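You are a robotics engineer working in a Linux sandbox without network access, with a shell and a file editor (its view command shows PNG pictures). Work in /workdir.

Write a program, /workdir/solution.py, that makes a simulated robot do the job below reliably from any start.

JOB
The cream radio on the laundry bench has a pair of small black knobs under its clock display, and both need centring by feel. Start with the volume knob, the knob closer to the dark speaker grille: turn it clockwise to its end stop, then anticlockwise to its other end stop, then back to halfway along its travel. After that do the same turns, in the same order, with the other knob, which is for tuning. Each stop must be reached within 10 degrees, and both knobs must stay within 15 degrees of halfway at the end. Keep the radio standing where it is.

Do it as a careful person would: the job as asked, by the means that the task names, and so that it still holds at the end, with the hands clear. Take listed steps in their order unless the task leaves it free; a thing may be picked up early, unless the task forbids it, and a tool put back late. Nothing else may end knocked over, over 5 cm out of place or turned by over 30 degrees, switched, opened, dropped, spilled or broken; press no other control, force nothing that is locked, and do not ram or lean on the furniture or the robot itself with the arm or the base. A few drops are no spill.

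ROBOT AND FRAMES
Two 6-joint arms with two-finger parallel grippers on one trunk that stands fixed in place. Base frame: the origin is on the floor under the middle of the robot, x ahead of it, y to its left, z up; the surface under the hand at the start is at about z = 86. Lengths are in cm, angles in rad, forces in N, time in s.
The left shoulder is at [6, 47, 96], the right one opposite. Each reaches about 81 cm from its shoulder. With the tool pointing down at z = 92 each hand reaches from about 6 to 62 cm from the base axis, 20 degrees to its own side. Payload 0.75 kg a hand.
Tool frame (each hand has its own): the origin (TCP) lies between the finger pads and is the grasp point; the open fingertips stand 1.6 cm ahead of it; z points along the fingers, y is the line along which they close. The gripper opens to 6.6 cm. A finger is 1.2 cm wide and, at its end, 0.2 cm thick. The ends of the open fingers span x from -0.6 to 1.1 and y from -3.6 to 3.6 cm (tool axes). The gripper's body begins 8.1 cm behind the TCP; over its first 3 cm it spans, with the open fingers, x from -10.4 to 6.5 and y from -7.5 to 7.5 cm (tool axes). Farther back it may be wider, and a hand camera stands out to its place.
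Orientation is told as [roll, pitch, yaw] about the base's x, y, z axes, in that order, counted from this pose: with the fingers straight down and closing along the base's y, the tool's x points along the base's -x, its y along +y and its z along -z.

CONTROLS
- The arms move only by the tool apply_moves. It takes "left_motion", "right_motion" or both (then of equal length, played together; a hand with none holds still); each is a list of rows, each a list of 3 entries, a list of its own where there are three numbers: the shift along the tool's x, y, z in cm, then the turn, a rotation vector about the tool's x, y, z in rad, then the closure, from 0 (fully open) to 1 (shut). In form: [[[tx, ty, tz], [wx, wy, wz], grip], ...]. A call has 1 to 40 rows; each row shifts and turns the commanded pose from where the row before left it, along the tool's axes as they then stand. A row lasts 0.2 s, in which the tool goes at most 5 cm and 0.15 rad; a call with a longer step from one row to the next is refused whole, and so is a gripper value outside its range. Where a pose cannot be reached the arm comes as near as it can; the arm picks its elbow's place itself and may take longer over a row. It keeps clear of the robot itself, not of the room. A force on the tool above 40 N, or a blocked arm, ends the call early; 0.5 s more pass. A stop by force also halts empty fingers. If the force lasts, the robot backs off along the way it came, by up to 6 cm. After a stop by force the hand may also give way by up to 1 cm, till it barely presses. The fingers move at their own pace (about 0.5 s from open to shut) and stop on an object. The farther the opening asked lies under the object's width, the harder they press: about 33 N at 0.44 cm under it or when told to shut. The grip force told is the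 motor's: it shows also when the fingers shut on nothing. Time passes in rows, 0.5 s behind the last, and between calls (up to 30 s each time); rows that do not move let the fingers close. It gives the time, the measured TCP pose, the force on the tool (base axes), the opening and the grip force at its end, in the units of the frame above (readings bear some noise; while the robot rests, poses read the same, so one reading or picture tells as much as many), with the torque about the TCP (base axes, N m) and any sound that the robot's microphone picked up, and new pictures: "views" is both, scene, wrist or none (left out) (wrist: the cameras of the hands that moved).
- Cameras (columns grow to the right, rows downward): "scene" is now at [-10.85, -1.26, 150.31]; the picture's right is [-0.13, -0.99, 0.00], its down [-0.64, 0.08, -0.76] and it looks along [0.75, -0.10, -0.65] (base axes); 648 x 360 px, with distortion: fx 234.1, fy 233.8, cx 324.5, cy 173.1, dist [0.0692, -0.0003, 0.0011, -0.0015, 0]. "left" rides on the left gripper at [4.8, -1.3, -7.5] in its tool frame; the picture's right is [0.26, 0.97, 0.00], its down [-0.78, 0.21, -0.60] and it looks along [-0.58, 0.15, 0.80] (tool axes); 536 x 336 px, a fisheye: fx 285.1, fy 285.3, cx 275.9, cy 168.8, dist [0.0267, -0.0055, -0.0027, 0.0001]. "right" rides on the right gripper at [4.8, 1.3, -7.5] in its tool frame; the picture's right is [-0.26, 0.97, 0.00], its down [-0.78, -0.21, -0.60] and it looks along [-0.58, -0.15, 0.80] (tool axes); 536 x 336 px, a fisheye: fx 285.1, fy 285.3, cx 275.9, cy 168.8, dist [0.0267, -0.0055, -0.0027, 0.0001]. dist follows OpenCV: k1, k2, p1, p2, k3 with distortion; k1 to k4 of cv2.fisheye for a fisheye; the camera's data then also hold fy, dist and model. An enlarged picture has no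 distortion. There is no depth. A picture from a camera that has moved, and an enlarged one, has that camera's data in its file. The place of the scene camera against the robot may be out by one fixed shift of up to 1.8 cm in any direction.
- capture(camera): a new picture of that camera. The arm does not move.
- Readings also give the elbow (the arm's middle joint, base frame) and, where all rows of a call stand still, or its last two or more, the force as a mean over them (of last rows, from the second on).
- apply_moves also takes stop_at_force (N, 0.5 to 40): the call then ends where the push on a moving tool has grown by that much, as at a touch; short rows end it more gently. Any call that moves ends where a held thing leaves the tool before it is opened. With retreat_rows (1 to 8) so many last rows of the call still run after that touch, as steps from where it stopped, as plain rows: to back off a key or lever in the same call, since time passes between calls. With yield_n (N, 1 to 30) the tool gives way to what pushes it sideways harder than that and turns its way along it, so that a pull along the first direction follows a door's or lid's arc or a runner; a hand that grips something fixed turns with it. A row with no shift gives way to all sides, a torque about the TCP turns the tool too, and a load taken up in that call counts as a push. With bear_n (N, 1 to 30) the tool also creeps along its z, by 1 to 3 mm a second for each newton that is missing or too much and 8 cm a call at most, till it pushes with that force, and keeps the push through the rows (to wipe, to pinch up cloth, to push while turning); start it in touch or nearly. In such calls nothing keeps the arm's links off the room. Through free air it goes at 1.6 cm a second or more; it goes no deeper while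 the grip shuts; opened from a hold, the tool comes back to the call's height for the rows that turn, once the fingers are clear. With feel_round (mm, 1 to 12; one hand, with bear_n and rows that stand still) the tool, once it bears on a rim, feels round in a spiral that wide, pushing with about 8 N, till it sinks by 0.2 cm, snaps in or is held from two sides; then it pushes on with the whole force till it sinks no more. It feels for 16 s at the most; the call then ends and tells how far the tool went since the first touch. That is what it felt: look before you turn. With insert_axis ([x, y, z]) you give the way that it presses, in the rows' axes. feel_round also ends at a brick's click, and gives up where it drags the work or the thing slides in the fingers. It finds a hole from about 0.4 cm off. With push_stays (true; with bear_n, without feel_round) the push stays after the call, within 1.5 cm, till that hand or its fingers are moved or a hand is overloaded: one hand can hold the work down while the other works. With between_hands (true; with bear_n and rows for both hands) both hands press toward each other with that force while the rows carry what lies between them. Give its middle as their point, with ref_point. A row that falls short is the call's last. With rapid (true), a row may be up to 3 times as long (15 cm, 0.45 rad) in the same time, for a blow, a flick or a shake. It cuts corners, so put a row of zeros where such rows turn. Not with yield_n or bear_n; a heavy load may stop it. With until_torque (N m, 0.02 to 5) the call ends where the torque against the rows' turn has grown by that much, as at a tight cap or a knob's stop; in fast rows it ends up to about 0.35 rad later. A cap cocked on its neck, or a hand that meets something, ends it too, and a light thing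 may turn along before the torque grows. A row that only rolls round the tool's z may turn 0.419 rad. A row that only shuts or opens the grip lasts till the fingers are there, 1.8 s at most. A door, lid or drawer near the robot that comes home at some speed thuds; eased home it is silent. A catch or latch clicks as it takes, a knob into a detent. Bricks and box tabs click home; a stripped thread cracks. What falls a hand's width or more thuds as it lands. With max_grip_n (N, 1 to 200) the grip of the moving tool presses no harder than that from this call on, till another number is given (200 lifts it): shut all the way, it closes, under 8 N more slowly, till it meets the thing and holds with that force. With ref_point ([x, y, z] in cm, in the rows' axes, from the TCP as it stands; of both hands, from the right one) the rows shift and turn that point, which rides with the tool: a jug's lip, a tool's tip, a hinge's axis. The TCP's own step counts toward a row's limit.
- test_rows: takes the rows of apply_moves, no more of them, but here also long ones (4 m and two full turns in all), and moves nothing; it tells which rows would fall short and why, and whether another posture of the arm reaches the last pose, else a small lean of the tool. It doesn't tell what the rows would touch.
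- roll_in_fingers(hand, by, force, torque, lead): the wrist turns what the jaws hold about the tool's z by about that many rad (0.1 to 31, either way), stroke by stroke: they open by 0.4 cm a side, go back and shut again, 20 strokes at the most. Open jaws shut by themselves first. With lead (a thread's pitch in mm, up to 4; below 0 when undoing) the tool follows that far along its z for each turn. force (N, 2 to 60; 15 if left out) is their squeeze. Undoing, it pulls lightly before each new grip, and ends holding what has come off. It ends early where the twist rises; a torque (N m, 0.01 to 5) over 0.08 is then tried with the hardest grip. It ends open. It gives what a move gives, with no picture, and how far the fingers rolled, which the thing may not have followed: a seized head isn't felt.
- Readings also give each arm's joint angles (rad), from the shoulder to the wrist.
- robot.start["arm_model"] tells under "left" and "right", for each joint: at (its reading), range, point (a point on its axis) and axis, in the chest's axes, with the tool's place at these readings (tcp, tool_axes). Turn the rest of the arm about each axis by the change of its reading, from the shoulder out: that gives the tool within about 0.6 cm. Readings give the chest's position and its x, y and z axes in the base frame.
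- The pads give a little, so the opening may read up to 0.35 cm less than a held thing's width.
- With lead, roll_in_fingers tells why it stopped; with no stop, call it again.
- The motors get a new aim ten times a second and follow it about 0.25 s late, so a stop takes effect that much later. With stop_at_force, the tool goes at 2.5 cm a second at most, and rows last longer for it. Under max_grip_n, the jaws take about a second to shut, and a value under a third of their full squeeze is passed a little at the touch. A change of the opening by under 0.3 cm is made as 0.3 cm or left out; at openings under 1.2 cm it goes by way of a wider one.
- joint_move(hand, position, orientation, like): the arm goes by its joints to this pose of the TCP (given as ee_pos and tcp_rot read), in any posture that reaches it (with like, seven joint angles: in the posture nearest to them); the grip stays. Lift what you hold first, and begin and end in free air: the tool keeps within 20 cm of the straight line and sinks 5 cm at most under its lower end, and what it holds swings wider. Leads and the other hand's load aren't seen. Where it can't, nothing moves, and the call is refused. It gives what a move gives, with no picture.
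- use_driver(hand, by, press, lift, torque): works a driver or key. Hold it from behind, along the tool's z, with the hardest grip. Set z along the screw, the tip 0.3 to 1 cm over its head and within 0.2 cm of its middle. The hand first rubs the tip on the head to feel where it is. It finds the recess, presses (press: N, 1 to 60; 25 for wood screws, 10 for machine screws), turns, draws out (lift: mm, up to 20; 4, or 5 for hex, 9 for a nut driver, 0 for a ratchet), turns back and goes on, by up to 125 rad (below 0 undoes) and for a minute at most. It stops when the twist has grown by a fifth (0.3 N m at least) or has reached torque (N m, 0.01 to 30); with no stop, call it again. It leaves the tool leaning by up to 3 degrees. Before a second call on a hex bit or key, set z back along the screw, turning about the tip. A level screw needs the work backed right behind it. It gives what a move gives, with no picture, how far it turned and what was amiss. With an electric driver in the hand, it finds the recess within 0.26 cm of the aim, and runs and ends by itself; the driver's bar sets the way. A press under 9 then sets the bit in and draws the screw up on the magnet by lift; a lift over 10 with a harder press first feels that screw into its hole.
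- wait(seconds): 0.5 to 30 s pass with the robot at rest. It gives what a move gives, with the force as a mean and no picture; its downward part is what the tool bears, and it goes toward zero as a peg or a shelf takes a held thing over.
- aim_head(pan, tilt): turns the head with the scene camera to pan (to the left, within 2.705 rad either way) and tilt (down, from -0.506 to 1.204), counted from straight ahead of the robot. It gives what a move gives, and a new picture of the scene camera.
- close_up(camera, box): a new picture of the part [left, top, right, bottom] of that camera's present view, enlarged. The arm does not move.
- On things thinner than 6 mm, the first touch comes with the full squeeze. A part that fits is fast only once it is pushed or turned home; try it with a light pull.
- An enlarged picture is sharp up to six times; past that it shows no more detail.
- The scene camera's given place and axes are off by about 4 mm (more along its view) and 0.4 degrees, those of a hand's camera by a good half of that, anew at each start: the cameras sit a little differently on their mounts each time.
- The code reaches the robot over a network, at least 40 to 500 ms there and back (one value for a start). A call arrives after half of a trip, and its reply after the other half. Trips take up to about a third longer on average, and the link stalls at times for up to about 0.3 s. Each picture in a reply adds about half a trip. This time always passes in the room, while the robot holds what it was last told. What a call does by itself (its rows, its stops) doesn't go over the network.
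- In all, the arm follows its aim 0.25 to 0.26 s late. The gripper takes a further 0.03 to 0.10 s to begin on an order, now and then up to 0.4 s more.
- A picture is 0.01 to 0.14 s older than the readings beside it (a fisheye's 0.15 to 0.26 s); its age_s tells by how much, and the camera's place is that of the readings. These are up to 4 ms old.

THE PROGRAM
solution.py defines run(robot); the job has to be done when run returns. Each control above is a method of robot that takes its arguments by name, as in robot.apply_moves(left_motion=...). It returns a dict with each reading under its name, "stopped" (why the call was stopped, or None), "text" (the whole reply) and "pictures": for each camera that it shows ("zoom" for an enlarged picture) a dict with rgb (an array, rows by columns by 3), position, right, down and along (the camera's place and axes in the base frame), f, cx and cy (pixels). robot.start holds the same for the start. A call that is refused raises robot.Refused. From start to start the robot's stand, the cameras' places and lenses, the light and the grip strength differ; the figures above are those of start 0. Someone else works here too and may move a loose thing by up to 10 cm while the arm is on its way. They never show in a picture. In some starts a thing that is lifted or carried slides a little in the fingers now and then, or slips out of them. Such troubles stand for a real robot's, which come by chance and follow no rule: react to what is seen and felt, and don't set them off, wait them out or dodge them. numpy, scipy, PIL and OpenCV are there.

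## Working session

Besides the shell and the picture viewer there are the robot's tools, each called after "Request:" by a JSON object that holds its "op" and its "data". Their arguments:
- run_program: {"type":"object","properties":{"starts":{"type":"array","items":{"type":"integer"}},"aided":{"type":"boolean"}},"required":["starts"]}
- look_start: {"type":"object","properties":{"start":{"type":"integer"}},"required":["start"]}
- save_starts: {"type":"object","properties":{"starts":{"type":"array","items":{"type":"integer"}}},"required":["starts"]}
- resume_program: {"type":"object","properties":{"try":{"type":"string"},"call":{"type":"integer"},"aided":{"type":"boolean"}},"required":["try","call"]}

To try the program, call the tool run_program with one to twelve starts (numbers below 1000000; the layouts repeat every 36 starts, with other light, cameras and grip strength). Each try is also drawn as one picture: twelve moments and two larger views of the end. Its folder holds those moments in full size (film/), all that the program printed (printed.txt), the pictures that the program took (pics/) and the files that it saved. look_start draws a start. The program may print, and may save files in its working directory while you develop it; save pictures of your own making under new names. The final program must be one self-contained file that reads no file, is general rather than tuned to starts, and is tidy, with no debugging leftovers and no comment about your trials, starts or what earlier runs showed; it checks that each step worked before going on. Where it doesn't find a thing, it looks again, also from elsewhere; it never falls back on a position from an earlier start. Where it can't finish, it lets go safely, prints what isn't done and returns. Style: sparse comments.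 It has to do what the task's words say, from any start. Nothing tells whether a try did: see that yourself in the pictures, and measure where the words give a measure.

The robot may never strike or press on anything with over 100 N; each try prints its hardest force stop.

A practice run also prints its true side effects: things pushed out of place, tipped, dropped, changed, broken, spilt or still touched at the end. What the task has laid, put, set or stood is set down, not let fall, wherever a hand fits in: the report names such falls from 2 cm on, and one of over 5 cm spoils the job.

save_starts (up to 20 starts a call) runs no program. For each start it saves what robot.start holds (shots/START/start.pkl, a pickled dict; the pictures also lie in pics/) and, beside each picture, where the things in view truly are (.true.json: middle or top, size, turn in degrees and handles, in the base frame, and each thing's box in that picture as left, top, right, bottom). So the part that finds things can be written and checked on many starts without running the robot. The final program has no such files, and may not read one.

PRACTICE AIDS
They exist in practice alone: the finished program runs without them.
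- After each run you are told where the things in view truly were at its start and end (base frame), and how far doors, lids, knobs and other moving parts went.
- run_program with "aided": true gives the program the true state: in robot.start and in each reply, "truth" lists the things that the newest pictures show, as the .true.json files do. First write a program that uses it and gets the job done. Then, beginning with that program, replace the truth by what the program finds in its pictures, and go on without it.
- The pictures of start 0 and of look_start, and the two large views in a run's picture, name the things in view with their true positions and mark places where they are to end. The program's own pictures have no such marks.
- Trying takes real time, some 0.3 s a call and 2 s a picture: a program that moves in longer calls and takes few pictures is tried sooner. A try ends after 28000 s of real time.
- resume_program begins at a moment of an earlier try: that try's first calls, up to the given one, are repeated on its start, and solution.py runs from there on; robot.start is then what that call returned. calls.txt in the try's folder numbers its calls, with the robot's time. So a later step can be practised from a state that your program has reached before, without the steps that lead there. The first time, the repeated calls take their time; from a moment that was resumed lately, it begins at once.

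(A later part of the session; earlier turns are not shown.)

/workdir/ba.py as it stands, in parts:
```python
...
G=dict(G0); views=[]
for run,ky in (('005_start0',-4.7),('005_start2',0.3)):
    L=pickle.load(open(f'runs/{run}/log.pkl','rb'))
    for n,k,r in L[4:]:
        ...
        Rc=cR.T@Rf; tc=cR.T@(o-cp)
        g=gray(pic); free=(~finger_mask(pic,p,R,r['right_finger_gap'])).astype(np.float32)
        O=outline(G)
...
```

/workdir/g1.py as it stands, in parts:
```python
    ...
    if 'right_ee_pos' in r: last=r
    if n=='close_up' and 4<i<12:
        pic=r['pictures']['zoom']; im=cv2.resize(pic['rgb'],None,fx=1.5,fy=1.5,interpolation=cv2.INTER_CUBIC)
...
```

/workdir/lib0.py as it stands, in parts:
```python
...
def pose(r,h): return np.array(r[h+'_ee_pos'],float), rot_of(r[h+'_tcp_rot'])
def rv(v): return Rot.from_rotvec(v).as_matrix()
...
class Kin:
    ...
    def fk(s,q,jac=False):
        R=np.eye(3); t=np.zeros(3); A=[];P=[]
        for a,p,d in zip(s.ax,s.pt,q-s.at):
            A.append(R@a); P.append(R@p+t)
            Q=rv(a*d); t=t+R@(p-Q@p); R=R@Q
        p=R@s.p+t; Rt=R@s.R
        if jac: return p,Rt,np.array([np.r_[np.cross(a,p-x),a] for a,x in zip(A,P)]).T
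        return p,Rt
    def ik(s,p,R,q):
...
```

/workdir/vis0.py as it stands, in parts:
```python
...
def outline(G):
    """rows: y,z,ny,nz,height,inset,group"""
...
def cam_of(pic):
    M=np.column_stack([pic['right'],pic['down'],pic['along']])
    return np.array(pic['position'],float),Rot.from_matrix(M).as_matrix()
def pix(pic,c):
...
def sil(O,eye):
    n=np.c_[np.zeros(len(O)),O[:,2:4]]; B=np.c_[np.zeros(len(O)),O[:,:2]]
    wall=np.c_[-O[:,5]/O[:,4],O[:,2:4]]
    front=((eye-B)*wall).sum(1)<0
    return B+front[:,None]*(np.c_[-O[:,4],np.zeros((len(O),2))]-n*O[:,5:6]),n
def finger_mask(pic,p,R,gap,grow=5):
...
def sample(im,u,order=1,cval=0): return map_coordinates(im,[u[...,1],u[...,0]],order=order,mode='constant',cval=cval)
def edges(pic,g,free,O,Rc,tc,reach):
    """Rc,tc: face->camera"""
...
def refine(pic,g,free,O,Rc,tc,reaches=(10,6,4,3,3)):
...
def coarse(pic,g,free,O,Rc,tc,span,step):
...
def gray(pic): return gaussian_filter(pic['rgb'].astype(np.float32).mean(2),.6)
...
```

View /workdir/pics/m.png

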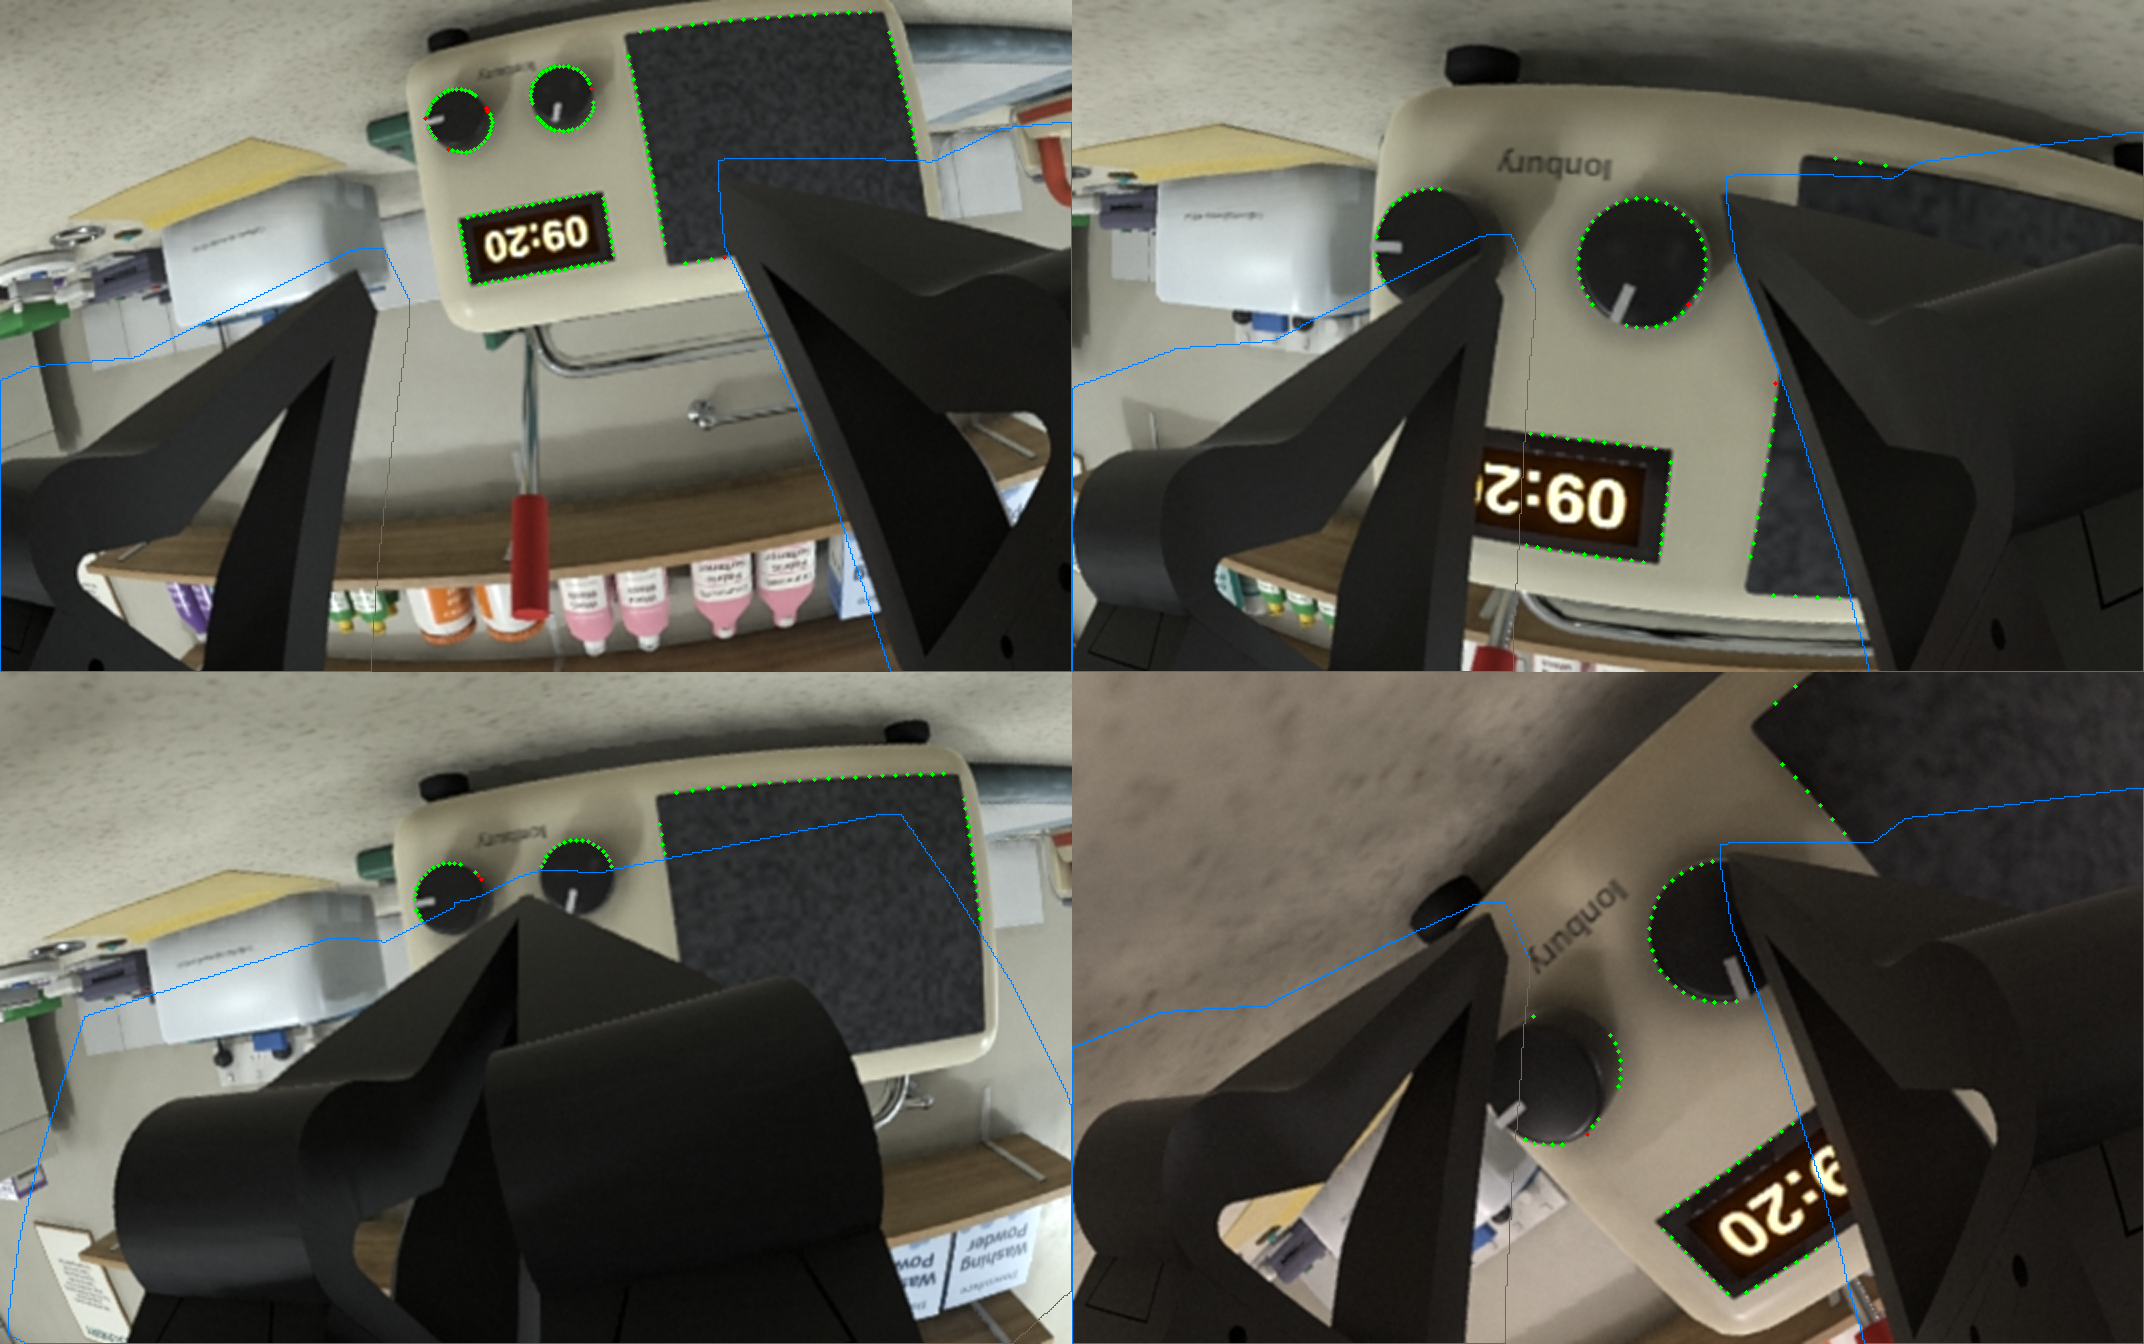

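```bash
cd /workdir; cat > f1.py <<'E'
from vis0 import *
np.set_printoptions(precision=3,suppress=True,linewidth=170)
rows=[]
for h in ('right','left'):
  for blk in (range(0,5),range(5,10)):
    ims=[]
    for s in blk:
        r=pickle.load(open(f'shots/{s}/start.pkl','rb'))
        pic=r['pictures'][h]; p,R=pose(r,h); cp,cR=cam_of(pic)
        print(h,s,R.T@(cp-p),(R.T@cR)[:,2],pic['f'],pic['cx'],pic['cy'],pic['dist'])
        im=(255*(pic['rgb']/255.)**.7).astype(np.uint8)
        for sg in (-1,1):
            for x in (-.3,.8):
                u=pix(pic,(R@[x,sg*3.3,1.6]+p-cp)@cR); cv2.circle(im,tuple(int(round(a)) for a in u),1,(255,0,0),-1)
        ims.append(im[40:300,90:470])
    rows.append(np.hstack(ims))
cv2.imwrite('pics/m.png',np.vstack(rows)[:,:,::-1])
E
python3 f1.py
```

```text
right 0 [ 4.793  1.187 -7.545] [-0.577 -0.152  0.803] 285.1 275.9 168.8 [ 0.027 -0.005 -0.003  0.   ]
right 1 [ 4.725  1.349 -7.535] [-0.577 -0.152  0.802] 285.1 275.9 168.8 [ 0.027 -0.005 -0.003  0.   ]
right 2 [ 4.74   1.262 -7.539] [-0.577 -0.154  0.802] 285.1 275.9 168.8 [ 0.027 -0.005 -0.003  0.   ]
right 3 [ 4.84   1.292 -7.573] [-0.575 -0.154  0.804] 285.1 275.9 168.8 [ 0.027 -0.005 -0.003  0.   ]
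right 4 [ 4.738  1.287 -7.542] [-0.576 -0.154  0.803] 285.1 275.9 168.8 [ 0.027 -0.005 -0.003  0.   ]
right 5 [ 4.748  1.207 -7.531] [-0.578 -0.152  0.802] 285.1 275.9 168.8 [ 0.027 -0.005 -0.003  0.   ]
right 6 [ 4.69   1.216 -7.565] [-0.577 -0.152  0.803] 285.1 275.9 168.8 [ 0.027 -0.005 -0.003  0.   ]
right 7 [ 4.72   1.254 -7.52 ] [-0.577 -0.154  0.802] 285.1 275.9 168.8 [ 0.027 -0.005 -0.003  0.   ]
right 8 [ 4.763  1.177 -7.555] [-0.576 -0.153  0.803] 285.1 275.9 168.8 [ 0.027 -0.005 -0.003  0.   ]
right 9 [ 4.755  1.222 -7.529] [-0.576 -0.15   0.803] 285.1 275.9 168.8 [ 0.027 -0.005 -0.003  0.   ]
left 0 [ 4.742 -1.25  -7.483] [-0.577  0.153  0.802] 285.1 275.9 168.8 [ 0.027 -0.005 -0.003  0.   ]
left 1 [ 4.809 -1.327 -7.436] [-0.577  0.153  0.802] 285.1 275.9 168.8 [ 0.027 -0.005 -0.003  0.   ]
left 2 [ 4.802 -1.238 -7.462] [-0.578  0.152  0.802] 285.1 275.9 168.8 [ 0.027 -0.005 -0.003  0.   ]
left 3 [ 4.769 -1.318 -7.452] [-0.575  0.152  0.803] 285.1 275.9 168.8 [ 0.027 -0.005 -0.003  0.   ]
left 4 [ 4.827 -1.243 -7.458] [-0.576  0.151  0.803] 285.1 275.9 168.8 [ 0.027 -0.005 -0.003  0.   ]
left 5 [ 4.752 -1.228 -7.481] [-0.577  0.153  0.802] 285.1 275.9 168.8 [ 0.027 -0.005 -0.003  0.   ]
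left 6 [ 4.804 -1.196 -7.405] [-0.578  0.154  0.802] 285.1 275.9 168.8 [ 0.027 -0.005 -0.003  0.   ]
left 7 [ 4.805 -1.262 -7.459] [-0.577  0.153  0.802] 285.1 275.9 168.8 [ 0.027 -0.005 -0.003  0.   ]
left 8 [ 4.739 -1.228 -7.441] [-0.576  0.151  0.803] 285.1 275.9 168.8 [ 0.027 -0.005 -0.003  0.   ]
left 9 [ 4.727 -1.231 -7.443] [-0.577  0.154  0.802] 285.1 275.9 168.8 [ 0.027 -0.005 -0.003  0.   ]
```

View /workdir/pics/m.png

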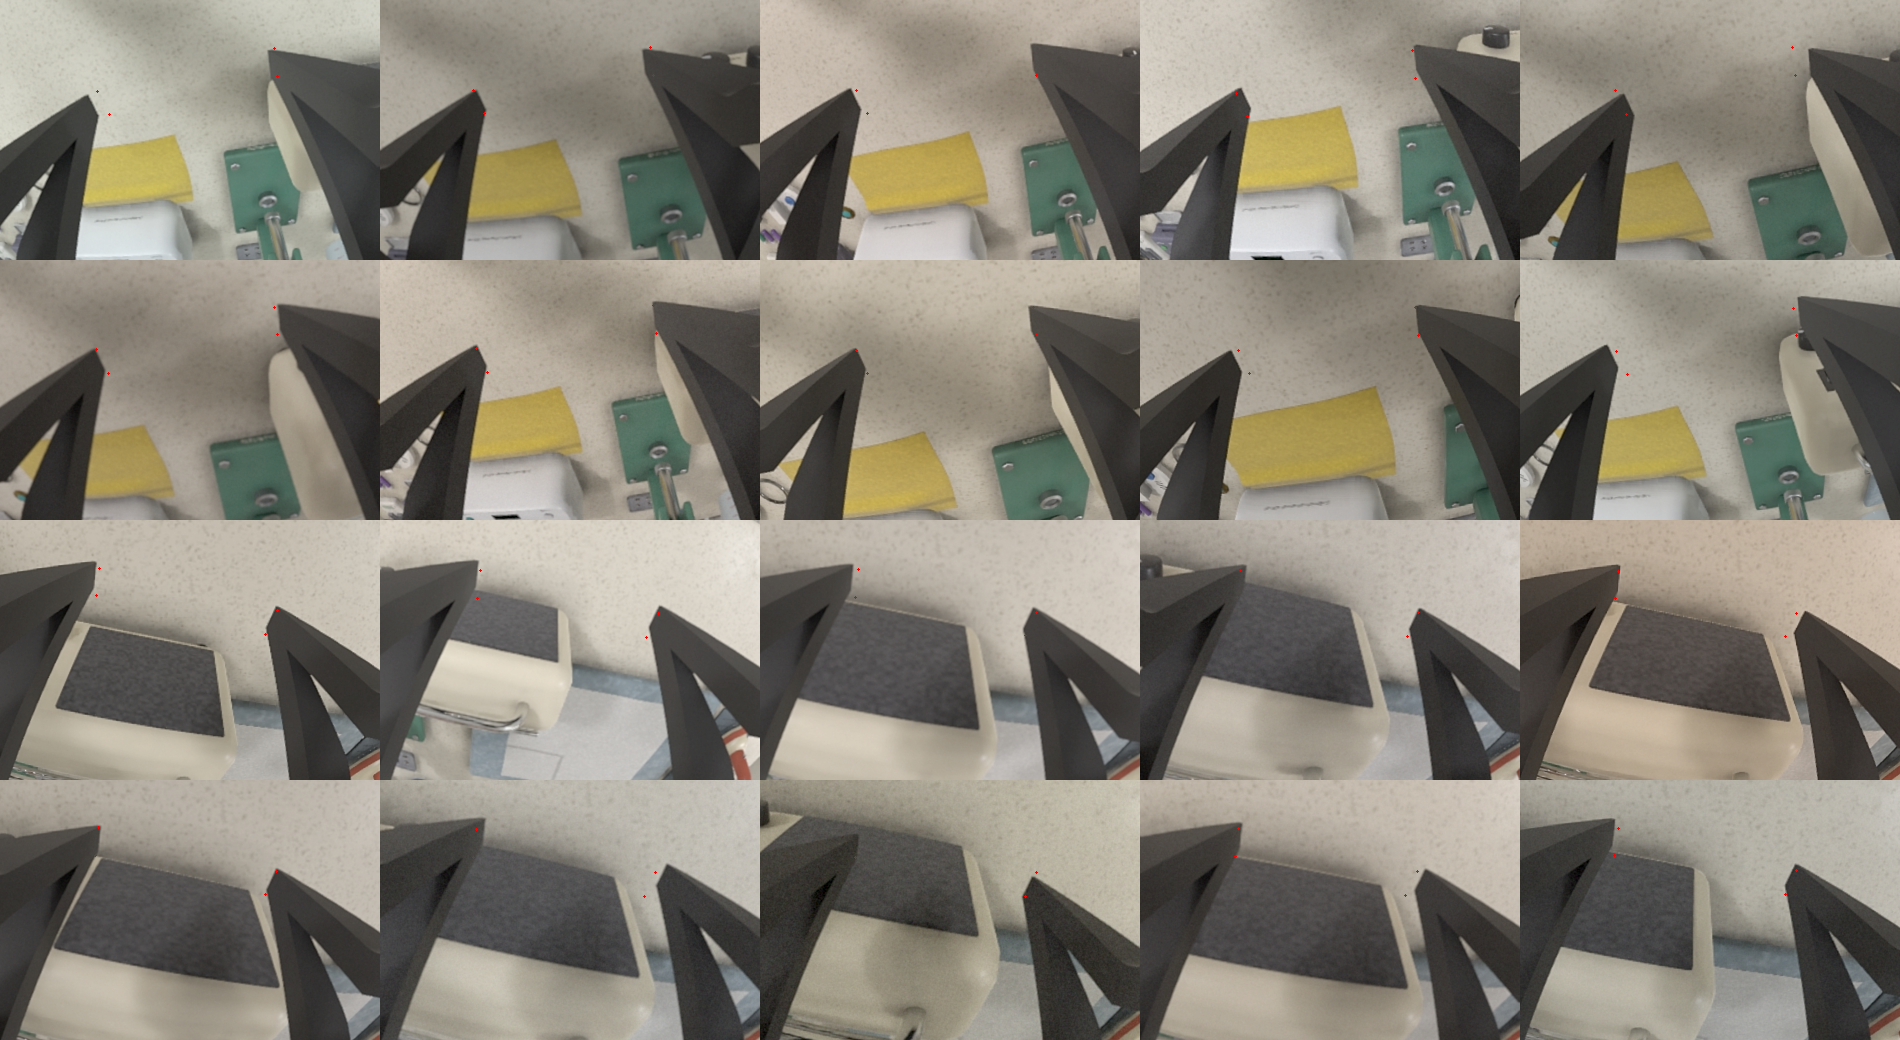

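```bash
cd /workdir; cat > f2.py <<'E'
from vis0 import *
from scipy.optimize import least_squares
np.set_printoptions(precision=3,suppress=True,linewidth=170)
# per finger: ridge, tip corner, tip corner, inner edge; y counted outward from the gap's edge
V0=np.array([[[1.45,1.5,-1.5],[.8,.1,1.6],[-.3,0,1.6],[-1.6,.3,-2.0]]]*2)
def pts(V,side,gap=6.6):
    P=[];T=[]
    for f,s in ((0,side),(1,-side)):
        W=V[f].copy(); W[:,1]=s*(W[:,1]+gap/2)
        for a,b,n in ((0,1,14),(1,2,8),(2,3,14)):
            for t in np.linspace(.15,.85,n) if n==8 else np.linspace(.06,.94,n):
                P.append(W[a]+(W[b]-W[a])*t); T.append((W[b]-W[a])*s)
    return np.array(P),np.array(T)
def nrm(pic,P,T,c,cR):
    u=pix(pic,(P-c)@cR); a=pix(pic,(P+.001*T-c)@cR)-u
    N=np.c_[a[:,1],-a[:,0]]; N/=np.linalg.norm(N,axis=1)[:,None]
    return u,-N
def search(g,u,N,reach):
    s=np.arange(-reach-3,reach+3.01,.5); v=sample(g,u[:,None]+s[None,:,None]*N[:,None]); k=6
    outv=v[:,2*k:]; inv=v[:,:-2*k]; grad=v[:,k+2:-k+2]-v[:,k-2:-k-2]
    sc=np.where((outv>1.6*inv+8)&(outv>90),grad/(outv+10),0)
    j=sc.argmax(1); i=np.arange(len(j)); found=(sc[i,j]>.1)&(j>0)&(j<sc.shape[1]-1)
    j=np.clip(j,1,sc.shape[1]-2); l,c,r=grad[i,j-1],grad[i,j],grad[i,j+1]
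    d=s[k:-k][j]+.5*np.clip((l-r)/(2*np.minimum(l+r-2*c,-1e-6)),-1,1)
    return u+d[:,None]*N,found
vs=[]
for h,side in (('right',1),('left',-1)):
    for s in range(36):
        r=pickle.load(open(f'shots/{s}/start.pkl','rb'))
        pic=r['pictures'][h]; p,R=pose(r,h); cp,cR=cam_of(pic)
        vs.append(dict(pic=pic,c0=R.T@(cp-p),cR=R.T@cR,side=side,g=gray(pic),d=np.zeros(3),s=s,h=h))
V=V0.copy()
for reach in (22,12,6,4,3):
    for v in vs:
        P,T=pts(V,v['side']); u,N=nrm(v['pic'],P,T,v['c0']+v['d'],v['cR']); v['E'],v['f']=search(v['g'],u,N,reach); v['N']=N
    def res(x):
        W=V0.copy(); W[...,:2]=x[:16].reshape(2,4,2); out=[]; PP={s:pts(W,s)[0] for s in (1,-1)}
        for i,v in enumerate(vs):
            d=x[16+3*i:][:3]; u=pix(v['pic'],(PP[v['side']]-v['c0']-d)@v['cR'])
            out.append(((u-v['E'])*v['N']).sum(1)*v['f']); out.append(d/.25*.3)
        out.append((W-V0).ravel()*1.)
        return np.concatenate(out)
    x=np.r_[V[...,:2].ravel(),np.concatenate([v['d'] for v in vs])]
    for it in range(4):
        r0=res(x); J=np.zeros((len(r0),len(x)))
        for j in range(16): e=np.zeros(len(x)); e[j]=1e-4; J[:,j]=(res(x+e)-r0)/1e-4
        for a in range(3):
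            e=np.zeros(len(x)); e[16+a::3]=1e-4; dd=(res(x+e)-r0)/1e-4
            for i in range(len(vs)): J[75*i:75*i+75,16+3*i+a]=dd[75*i:75*i+75]
        w=1/(1+(r0/(reach/4))**2)
        x=x-np.linalg.solve(J.T@(J*w[:,None]),J.T@(w*r0))
    V[...,:2]=x[:16].reshape(2,4,2)
    for i,v in enumerate(vs): v['d']=x[16+3*i:][:3]
    print(reach,np.median(np.abs(r0[r0!=0])),np.percentile(np.abs(r0[r0!=0]),90))
print(V)
D=np.array([v['d'] for v in vs]); print(D[:36].mean(0),D[:36].std(0),D[36:].mean(0),D[36:].std(0),np.abs(D).max(0))
print([ (v['s'],int(v['f'].sum())) for v in vs]); print(D[:3])
ims=[]
for i in (0,2,4,7,36,43):
    v=vs[i]; P,T=pts(V,v['side']); u,N=nrm(v['pic'],P,T,v['c0']+v['d'],v['cR'])
    im=cv2.resize((255*(v['pic']['rgb']/255.)**.7).astype(np.uint8),None,fx=2,fy=2,interpolation=cv2.INTER_CUBIC)
    for a,f in zip(u,v['f']): cv2.circle(im,tuple(int(round(x)) for x in a*2+.5),2,(0,255,0) if f else (255,0,0),-1)
    ims.append(im[120:620,150:1000])
cv2.imwrite('pics/m.png',np.vstack([np.hstack(ims[i:i+2]) for i in (0,2,4)])[:,:,::-1])
E
time python3 f2.py
```

```text
22 0.21999206580097436 0.6624712753346468
12 0.1562878263003702 0.4236582019887334
6 0.13688788294656812 0.4008536996590011
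4 0.1346941096778954 0.39672029627597605
3 0.1312016876021005 0.39612514141077654
[[[ 1.507  1.434 -1.5  ]
  [ 0.929 -0.033  1.6  ]
  [-0.119 -0.044  1.6  ]
  [-1.357  0.294 -2.   ]]

 [[ 1.525  1.394 -1.5  ]
  [ 0.901  0.031  1.6  ]
  [-0.12   0.031  1.6  ]
  [-1.382  0.368 -2.   ]]]
[0.016 0.015 0.065] [0.205 0.181 0.263] [-0.039  0.017 -0.061] [0.179 0.129 0.211] [0.496 0.505 0.627]
[(0, 71), (1, 60), (2, 67), (3, 64), (4, 68), (5, 70), (6, 69), (7, 72), (8, 53), (9, 66), (10, 72), (11, 66), (12, 70), (13, 66), (14, 66), (15, 69), (16, 72), (17, 60), (18, 72), (19, 62), (20, 72), (21, 69), (22, 71), (23, 70), (24, 69), (25, 69), (26, 65), (27, 54), (28, 65), (29, 68), (30, 66), (31, 63), (32, 66), (33, 71), (34, 70), (35, 66), (0, 69), (1, 63), (2, 57), (3, 48), (4, 68), (5, 70), (6, 53), (7, 35), (8, 54), (9, 54), (10, 35), (11, 53), (12, 67), (13, 67), (14, 58), (15, 67), (16, 56), (17, 72), (18, 51), (19, 71), (20, 37), (21, 64), (22, 57), (23, 53), (24, 64), (25, 64), (26, 62), (27, 60), (28, 57), (29, 62), (30, 71), (31, 57), (32, 65), (33, 59), (34, 69), (35, 66)]
[[-0.004  0.28   0.233]
 [ 0.352  0.154 -0.627]
 [-0.12   0.083  0.117]]
real	0m6.930s
user	0m8.783s
sys	0m0.463s
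```

View /workdir/pics/m.png

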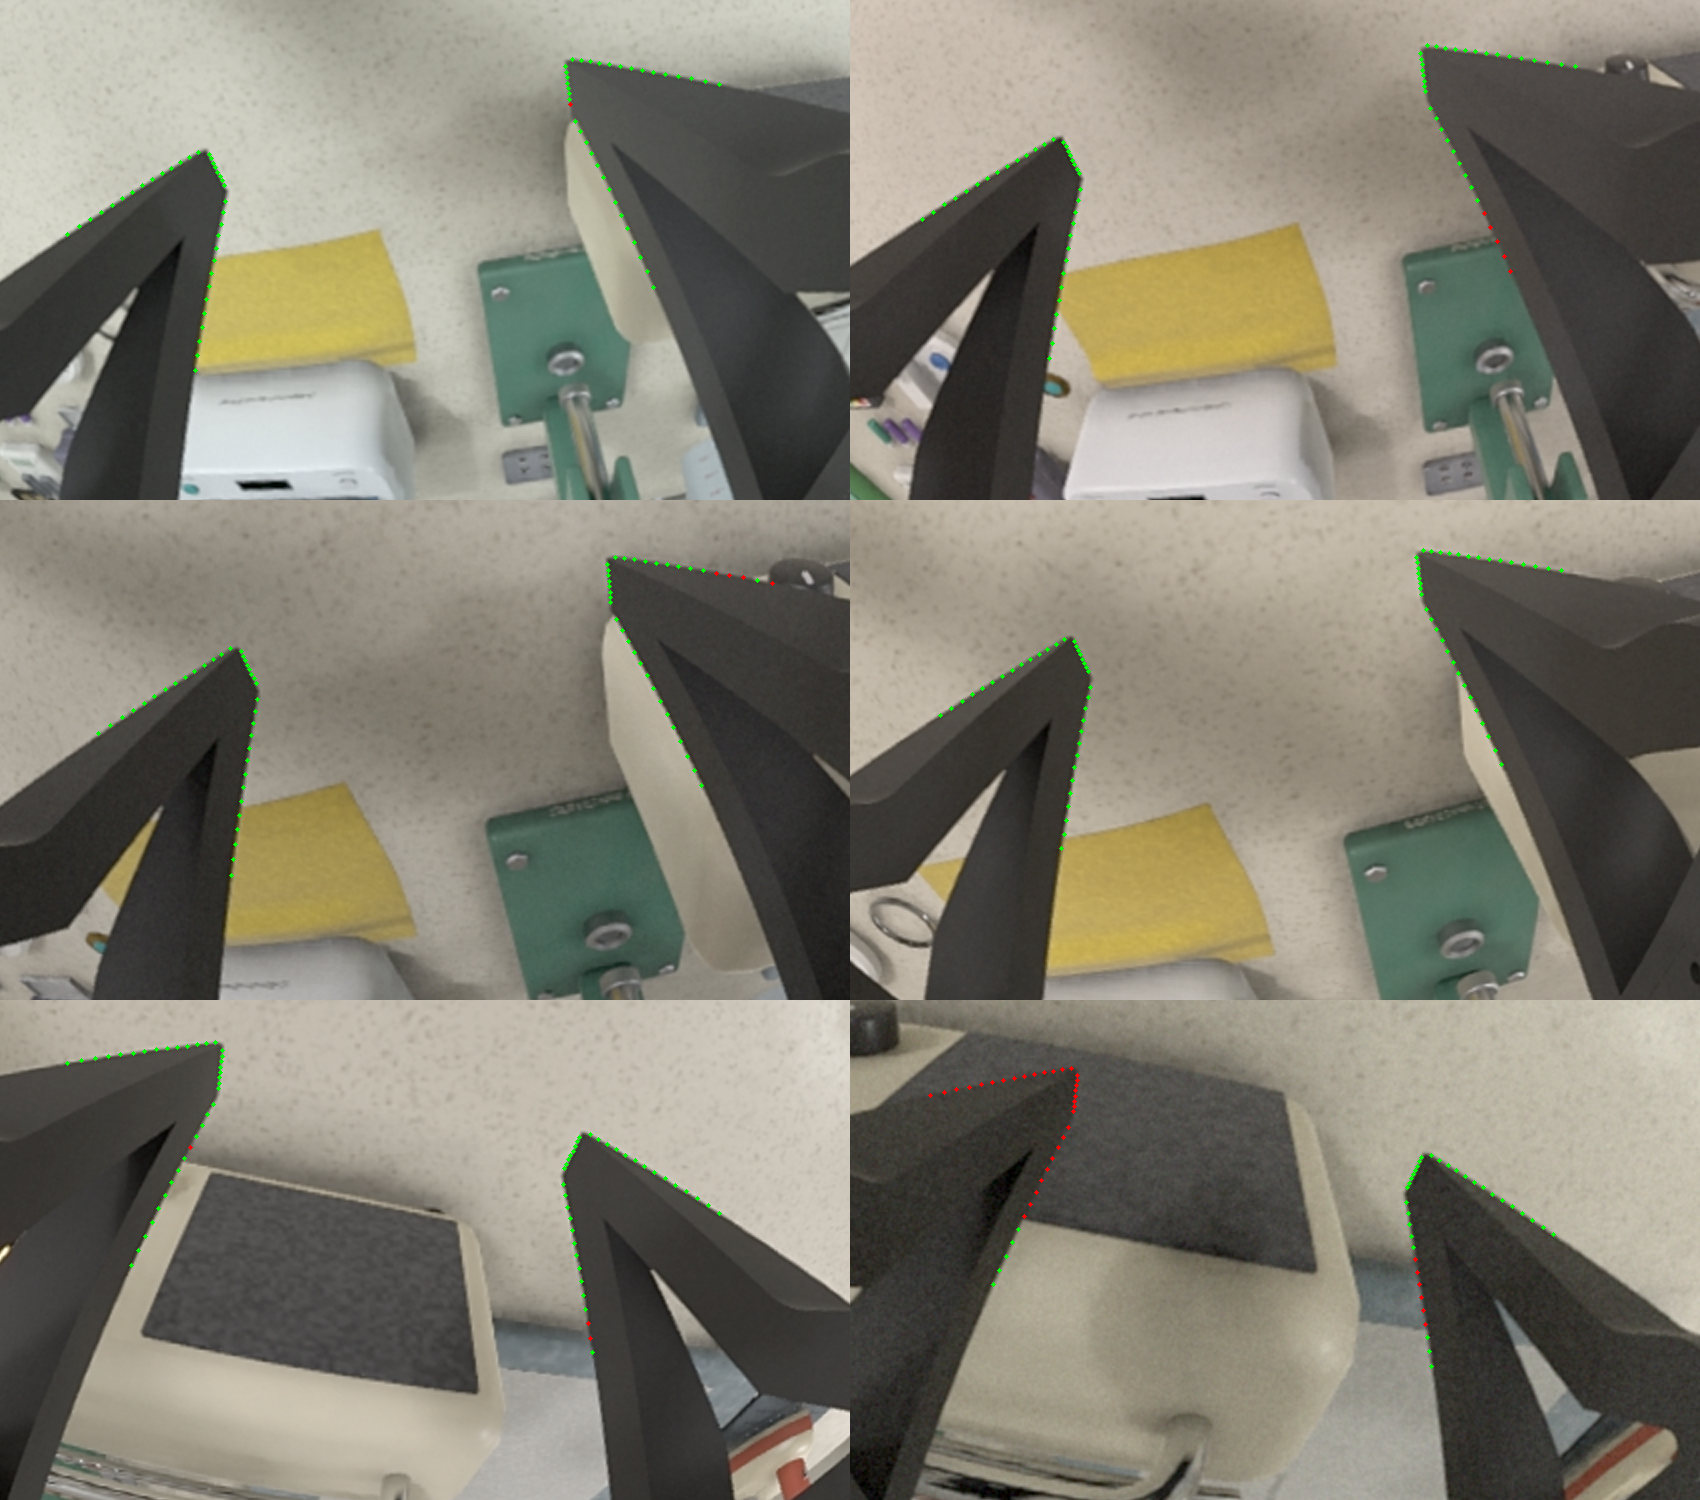

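```bash
cd /workdir; cat > ba2.py <<'E'
from vis0 import *
from scipy.optimize import least_squares
np.set_printoptions(precision=2,suppress=True,linewidth=170)
G={'dy0': -5.751, 'dy1': 1.04, 'dz0': 4.438, 'dz1': 7.656, 'dh': 0.056, 'gy0': 3.407, 'gy1': 16.871, 'gz0': -2.867, 'gz1': 8.372, 'gh': 0.097, 'rb': 1.325, 'rf': 1.315, 'kh': 1.64}
views=[]
for ri,(run,ky,d) in enumerate((('005_start0',-4.7,[-0.004,0.28,0.233]),('005_start2',0.3,[-0.12,0.083,0.117]))):
    L=pickle.load(open(f'runs/{run}/log.pkl','rb'))
    r=L[0][2]; p,R=pose(r,'right'); cp,cR=cam_of(r['pictures']['right']); c=R.T@(cp-p)+d; M=R.T@cR; K=Kin(r,'right')
    for n,k,r in L[3:]:
        if n=='close_up':
            pic=r['pictures']['zoom']; free=np.ones(pic['rgb'].shape[:2],np.float32); p=R=None; cp,cR=cam_of(pic)
        else:
            pic=r['pictures']['right']; p,R=pose(r,'right'); pic['position']=p+R@c; cp,cR=cam_of(pic)
            free=(~finger_mask(pic,p,R,r['right_finger_gap'],3)).astype(np.float32)
        Rf=rv([0,0,0.01]); o=np.array([40.8,ky,91.6])
        Rc=cR.T@Rf; tc=cR.T@(o-cp); g=gray(pic); O=outline(G)
        tc=coarse(pic,g,free,O,Rc,tc,2.,.25)
        Rc,tc,info=refine(pic,g,free,O,Rc,tc)
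        views.append(dict(pic=pic,g=g,free=free,Rc=Rc,tc=tc,info=info,p=p,R=R,o=o,Rf=Rf,run=run,ri=ri*2+(p is None),c=c,M=M,K=K))
keys=list(G); nk=len(keys); bias=np.zeros(4)
for rep in range(3):
  for it in range(4):
    def res(v,gx,y):
        O=outline(dict(zip(keys,gx))); P,_=sil(O,-v['Rc'].T@v['tc']); _,E,N,f=v['info'][:4]
        return ((pix(v['pic'],P[f]@(v['Rc']@rv(y[3:])).T+v['tc']+y[:3])-E[f])*N[f]).sum(1)+gx[nk+v['ri']]
    gx=np.r_[[G[k] for k in keys],bias]; n=len(gx)+6*len(views); H=np.eye(n)*1e-3; b=np.zeros(n); al=[]
    for i,v in enumerate(views):
        r0=res(v,gx,np.zeros(6)); al.append(r0)
        J=np.array([(res(v,gx+e*1e-4,np.zeros(6))-r0)/1e-4 for e in np.eye(len(gx))]+[(res(v,gx,e*1e-4)-r0)/1e-4 for e in np.eye(6)]).T
        w=1/(1+(r0/.5)**2); idx=np.r_[np.arange(len(gx)),len(gx)+6*i+np.arange(6)]
        H[np.ix_(idx,idx)]+=J.T@(J*w[:,None]); b[idx]+=J.T@(w*r0)
    x=-np.linalg.solve(H,b); gx+=x[:len(gx)]; G=dict(zip(keys,gx)); bias=gx[nk:]
    for i,v in enumerate(views):
        y=x[len(gx)+6*i:][:6]; v['Rc']=v['Rc']@rv(y[3:]); v['tc']=v['tc']+y[:3]
  print({k:round(float(v),3) for k,v in G.items()},bias,np.median(np.abs(np.concatenate(al))))
  if rep<2:
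    for v in views: v['info']=edges(v['pic'],v['g'],v['free'],outline(G),v['Rc'],v['tc'],3)
for run in ('005_start0','005_start2'):
    vs=[v for v in views if v['run']==run and v['p'] is not None]; K=vs[0]['K']
    q=np.array([1.3,.5,1.7,-1.3,1.1,2.0])
    for v in vs: v['q']=K.ik(v['p'],v['R'],q); v['Kt']=v['c']+v['M']@v['tc']; v['Ft']=v['M']@v['Rc']
    def res(x):
        out=[]
        for v in vs:
            p,R=K.fk(v['q']+x[:6]); out.append(np.r_[p+R@(v['Kt']*1)-x[6:9],Rot.from_matrix(R@v['Ft']@rv([0,0,-x[9]])).as_rotvec()*15])
        return np.r_[np.concatenate(out),x[:6]*1]
    s=least_squares(res,np.r_[np.zeros(6),vs[0]['o'],0],loss='soft_l1',f_scale=.1)
    print(run,np.degrees(s.x[:6]),s.x[6:9],np.degrees(s.x[9]))
    r=s.fun[:-6].reshape(-1,6); r[:,3:]*=57.3/15
    for v,a in zip(vs,r): print(v['p'],a)
E
time python3 ba2.py
```

```text
{'dy0': -5.682, 'dy1': 1.003, 'dz0': 4.295, 'dz1': 7.465, 'dh': 0.02, 'gy0': 3.267, 'gy1': 16.467, 'gz0': -2.805, 'gz1': 8.116, 'gh': 0.05, 'rb': 1.341, 'rf': 1.308, 'kh': 1.473} [-0.24 -0.23 -0.22 -0.21] 0.10413807452284313
{'dy0': -5.682, 'dy1': 1.004, 'dz0': 4.292, 'dz1': 7.464, 'dh': 0.016, 'gy0': 3.264, 'gy1': 16.457, 'gz0': -2.804, 'gz1': 8.115, 'gh': 0.048, 'rb': 1.347, 'rf': 1.308, 'kh': 1.468} [-0.27 -0.24 -0.25 -0.22] 0.11481657217750602
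{'dy0': -5.682, 'dy1': 1.004, 'dz0': 4.293, 'dz1': 7.466, 'dh': 0.016, 'gy0': 3.264, 'gy1': 16.458, 'gz0': -2.803, 'gz1': 8.118, 'gh': 0.049, 'rb': 1.347, 'rf': 1.309, 'kh': 1.468} [-0.27 -0.24 -0.25 -0.22] 0.11402420130873353
005_start0 [ 0.    0.46  0.3   0.95 -0.44 -2.82] [40.62 -4.56 91.04] 0.585559011966059
[24.08 -4.9  99.78] [ 0.01  0.05  0.02  0.02  0.02 -0.14]
[25.93 -4.88 96.86] [-0.02  0.04 -0.01  0.05  0.11 -0.11]
[ 28.   -12.53  95.09] [-0.04 -0.04 -0.01 -0.09  0.48 -0.16]
[28.03  0.26 95.77] [-0.06  0.01 -0.01  0.02  0.13 -0.34]
[28.18 -4.78 92.05] [ 0.04 -0.02 -0.02 -0.04 -0.13  0.01]
[31.84 -4.99 92.33] [-0.01  0.    0.02  0.01 -0.05 -0.11]
[34.97 -4.96 93.11] [0.06 0.07 0.08 0.1  0.06 0.07]
[36.5  -4.91 92.77] [-0.01  0.    0.01  0.06 -0.05  0.11]
[36.6  -4.87 91.2 ] [ 0.05 -0.01 -0.02 -0.04 -0.32  0.19]
[36.61 -5.1  91.22] [ 0.01  0.03 -0.    0.01 -0.02  0.02]
[36.59 -5.15 92.62] [-0.04  0.01 -0.02 -0.17 -0.15  0.09]
[36.64 -4.93 92.7 ] [-0.01 -0.   -0.02  0.03  0.05 -0.02]
[36.67 -4.64 92.73] [-0.01 -0.01  0.02 -0.07  0.08 -0.17]
[36.7  -4.4  92.62] [-0.01 -0.03  0.01 -0.1   0.08 -0.08]
[36.52 -4.42 91.07] [-0.01 -0.01  0.01  0.04 -0.    0.02]
[36.48 -4.66 91.18] [ 0.05 -0.03 -0.01 -0.1  -0.19  0.36]
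[28.2  -4.53 94.51] [-0.01 -0.02  0.    0.02  0.09 -0.01]
[28.16 -4.58 94.53] [ 0.02 -0.01  0.    0.03 -0.17  0.17]
[28.13 -4.62 94.53] [ 0.   -0.01 -0.02  0.03 -0.23  0.04]
[28.12 -4.66 94.56] [-0.   -0.   -0.02  0.09  0.29  0.07]
005_start2 [ 0.15  0.53 -0.14  2.12  2.62  1.12] [39.38  0.81 91.16] 0.9879667059037338
[23.98  0.14 99.91] [-0.05  0.05 -0.01  0.    0.2   0.01]
[25.76  0.25 97.01] [-0.02  0.02  0.01 -0.   -0.01  0.02]
[27.91 -7.51 94.92] [-0.02  0.02  0.01  0.12  0.21  0.11]
[28.07  5.27 95.66] [-0.05  0.05  0.01 -0.04  0.14 -0.14]
[28.24  0.09 91.74] [ 0.03 -0.03 -0.   -0.11 -0.24 -0.01]
[32.01  0.03 92.34] [ 0.01  0.    0.03 -0.02 -0.14  0.05]
[34.97  0.12 93.3 ] [-0.    0.01 -0.   -0.    0.06 -0.02]
[36.33  0.24 92.73] [-0.    0.01 -0.    0.05 -0.    0.02]
[36.14  0.38 90.9 ] [ 0.02 -0.01 -0.01 -0.02 -0.01 -0.09]
[35.94  0.21 90.96] [ 0.   -0.01 -0.01 -0.06  0.07 -0.03]
[36.13  0.26 92.63] [-0.01  0.   -0.03  0.06  0.02 -0.03]
[36.35  0.33 92.65] [ 0.    0.01 -0.01 -0.02 -0.02 -0.  ]
[36.55  0.62 92.73] [ 0.01  0.02  0.03  0.1  -0.02  0.04]
[36.68  0.62 92.53] [ 0.01 -0.   -0.02 -0.04 -0.12 -0.19]
[36.46  0.52 90.92] [ 0.13 -0.02  0.04 -0.08 -0.58  0.33]
[36.54  0.21 91.02] [ 0.04 -0.02  0.02 -0.04 -0.27  0.05]
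[28.24  0.52 94.25] [-0.01 -0.03 -0.02 -0.05 -0.11  0.02]
[28.22  0.44 94.25] [ 0.   -0.02 -0.01  0.02 -0.07  0.08]
[28.19  0.44 94.27] [ 0.   -0.02 -0.01  0.01  0.07  0.01]
[28.18  0.43 94.29] [-0.04 -0.03 -0.   -0.07  0.06 -0.17]
real	0m31.802s
user	0m30.744s
sys	0m1.056s
```

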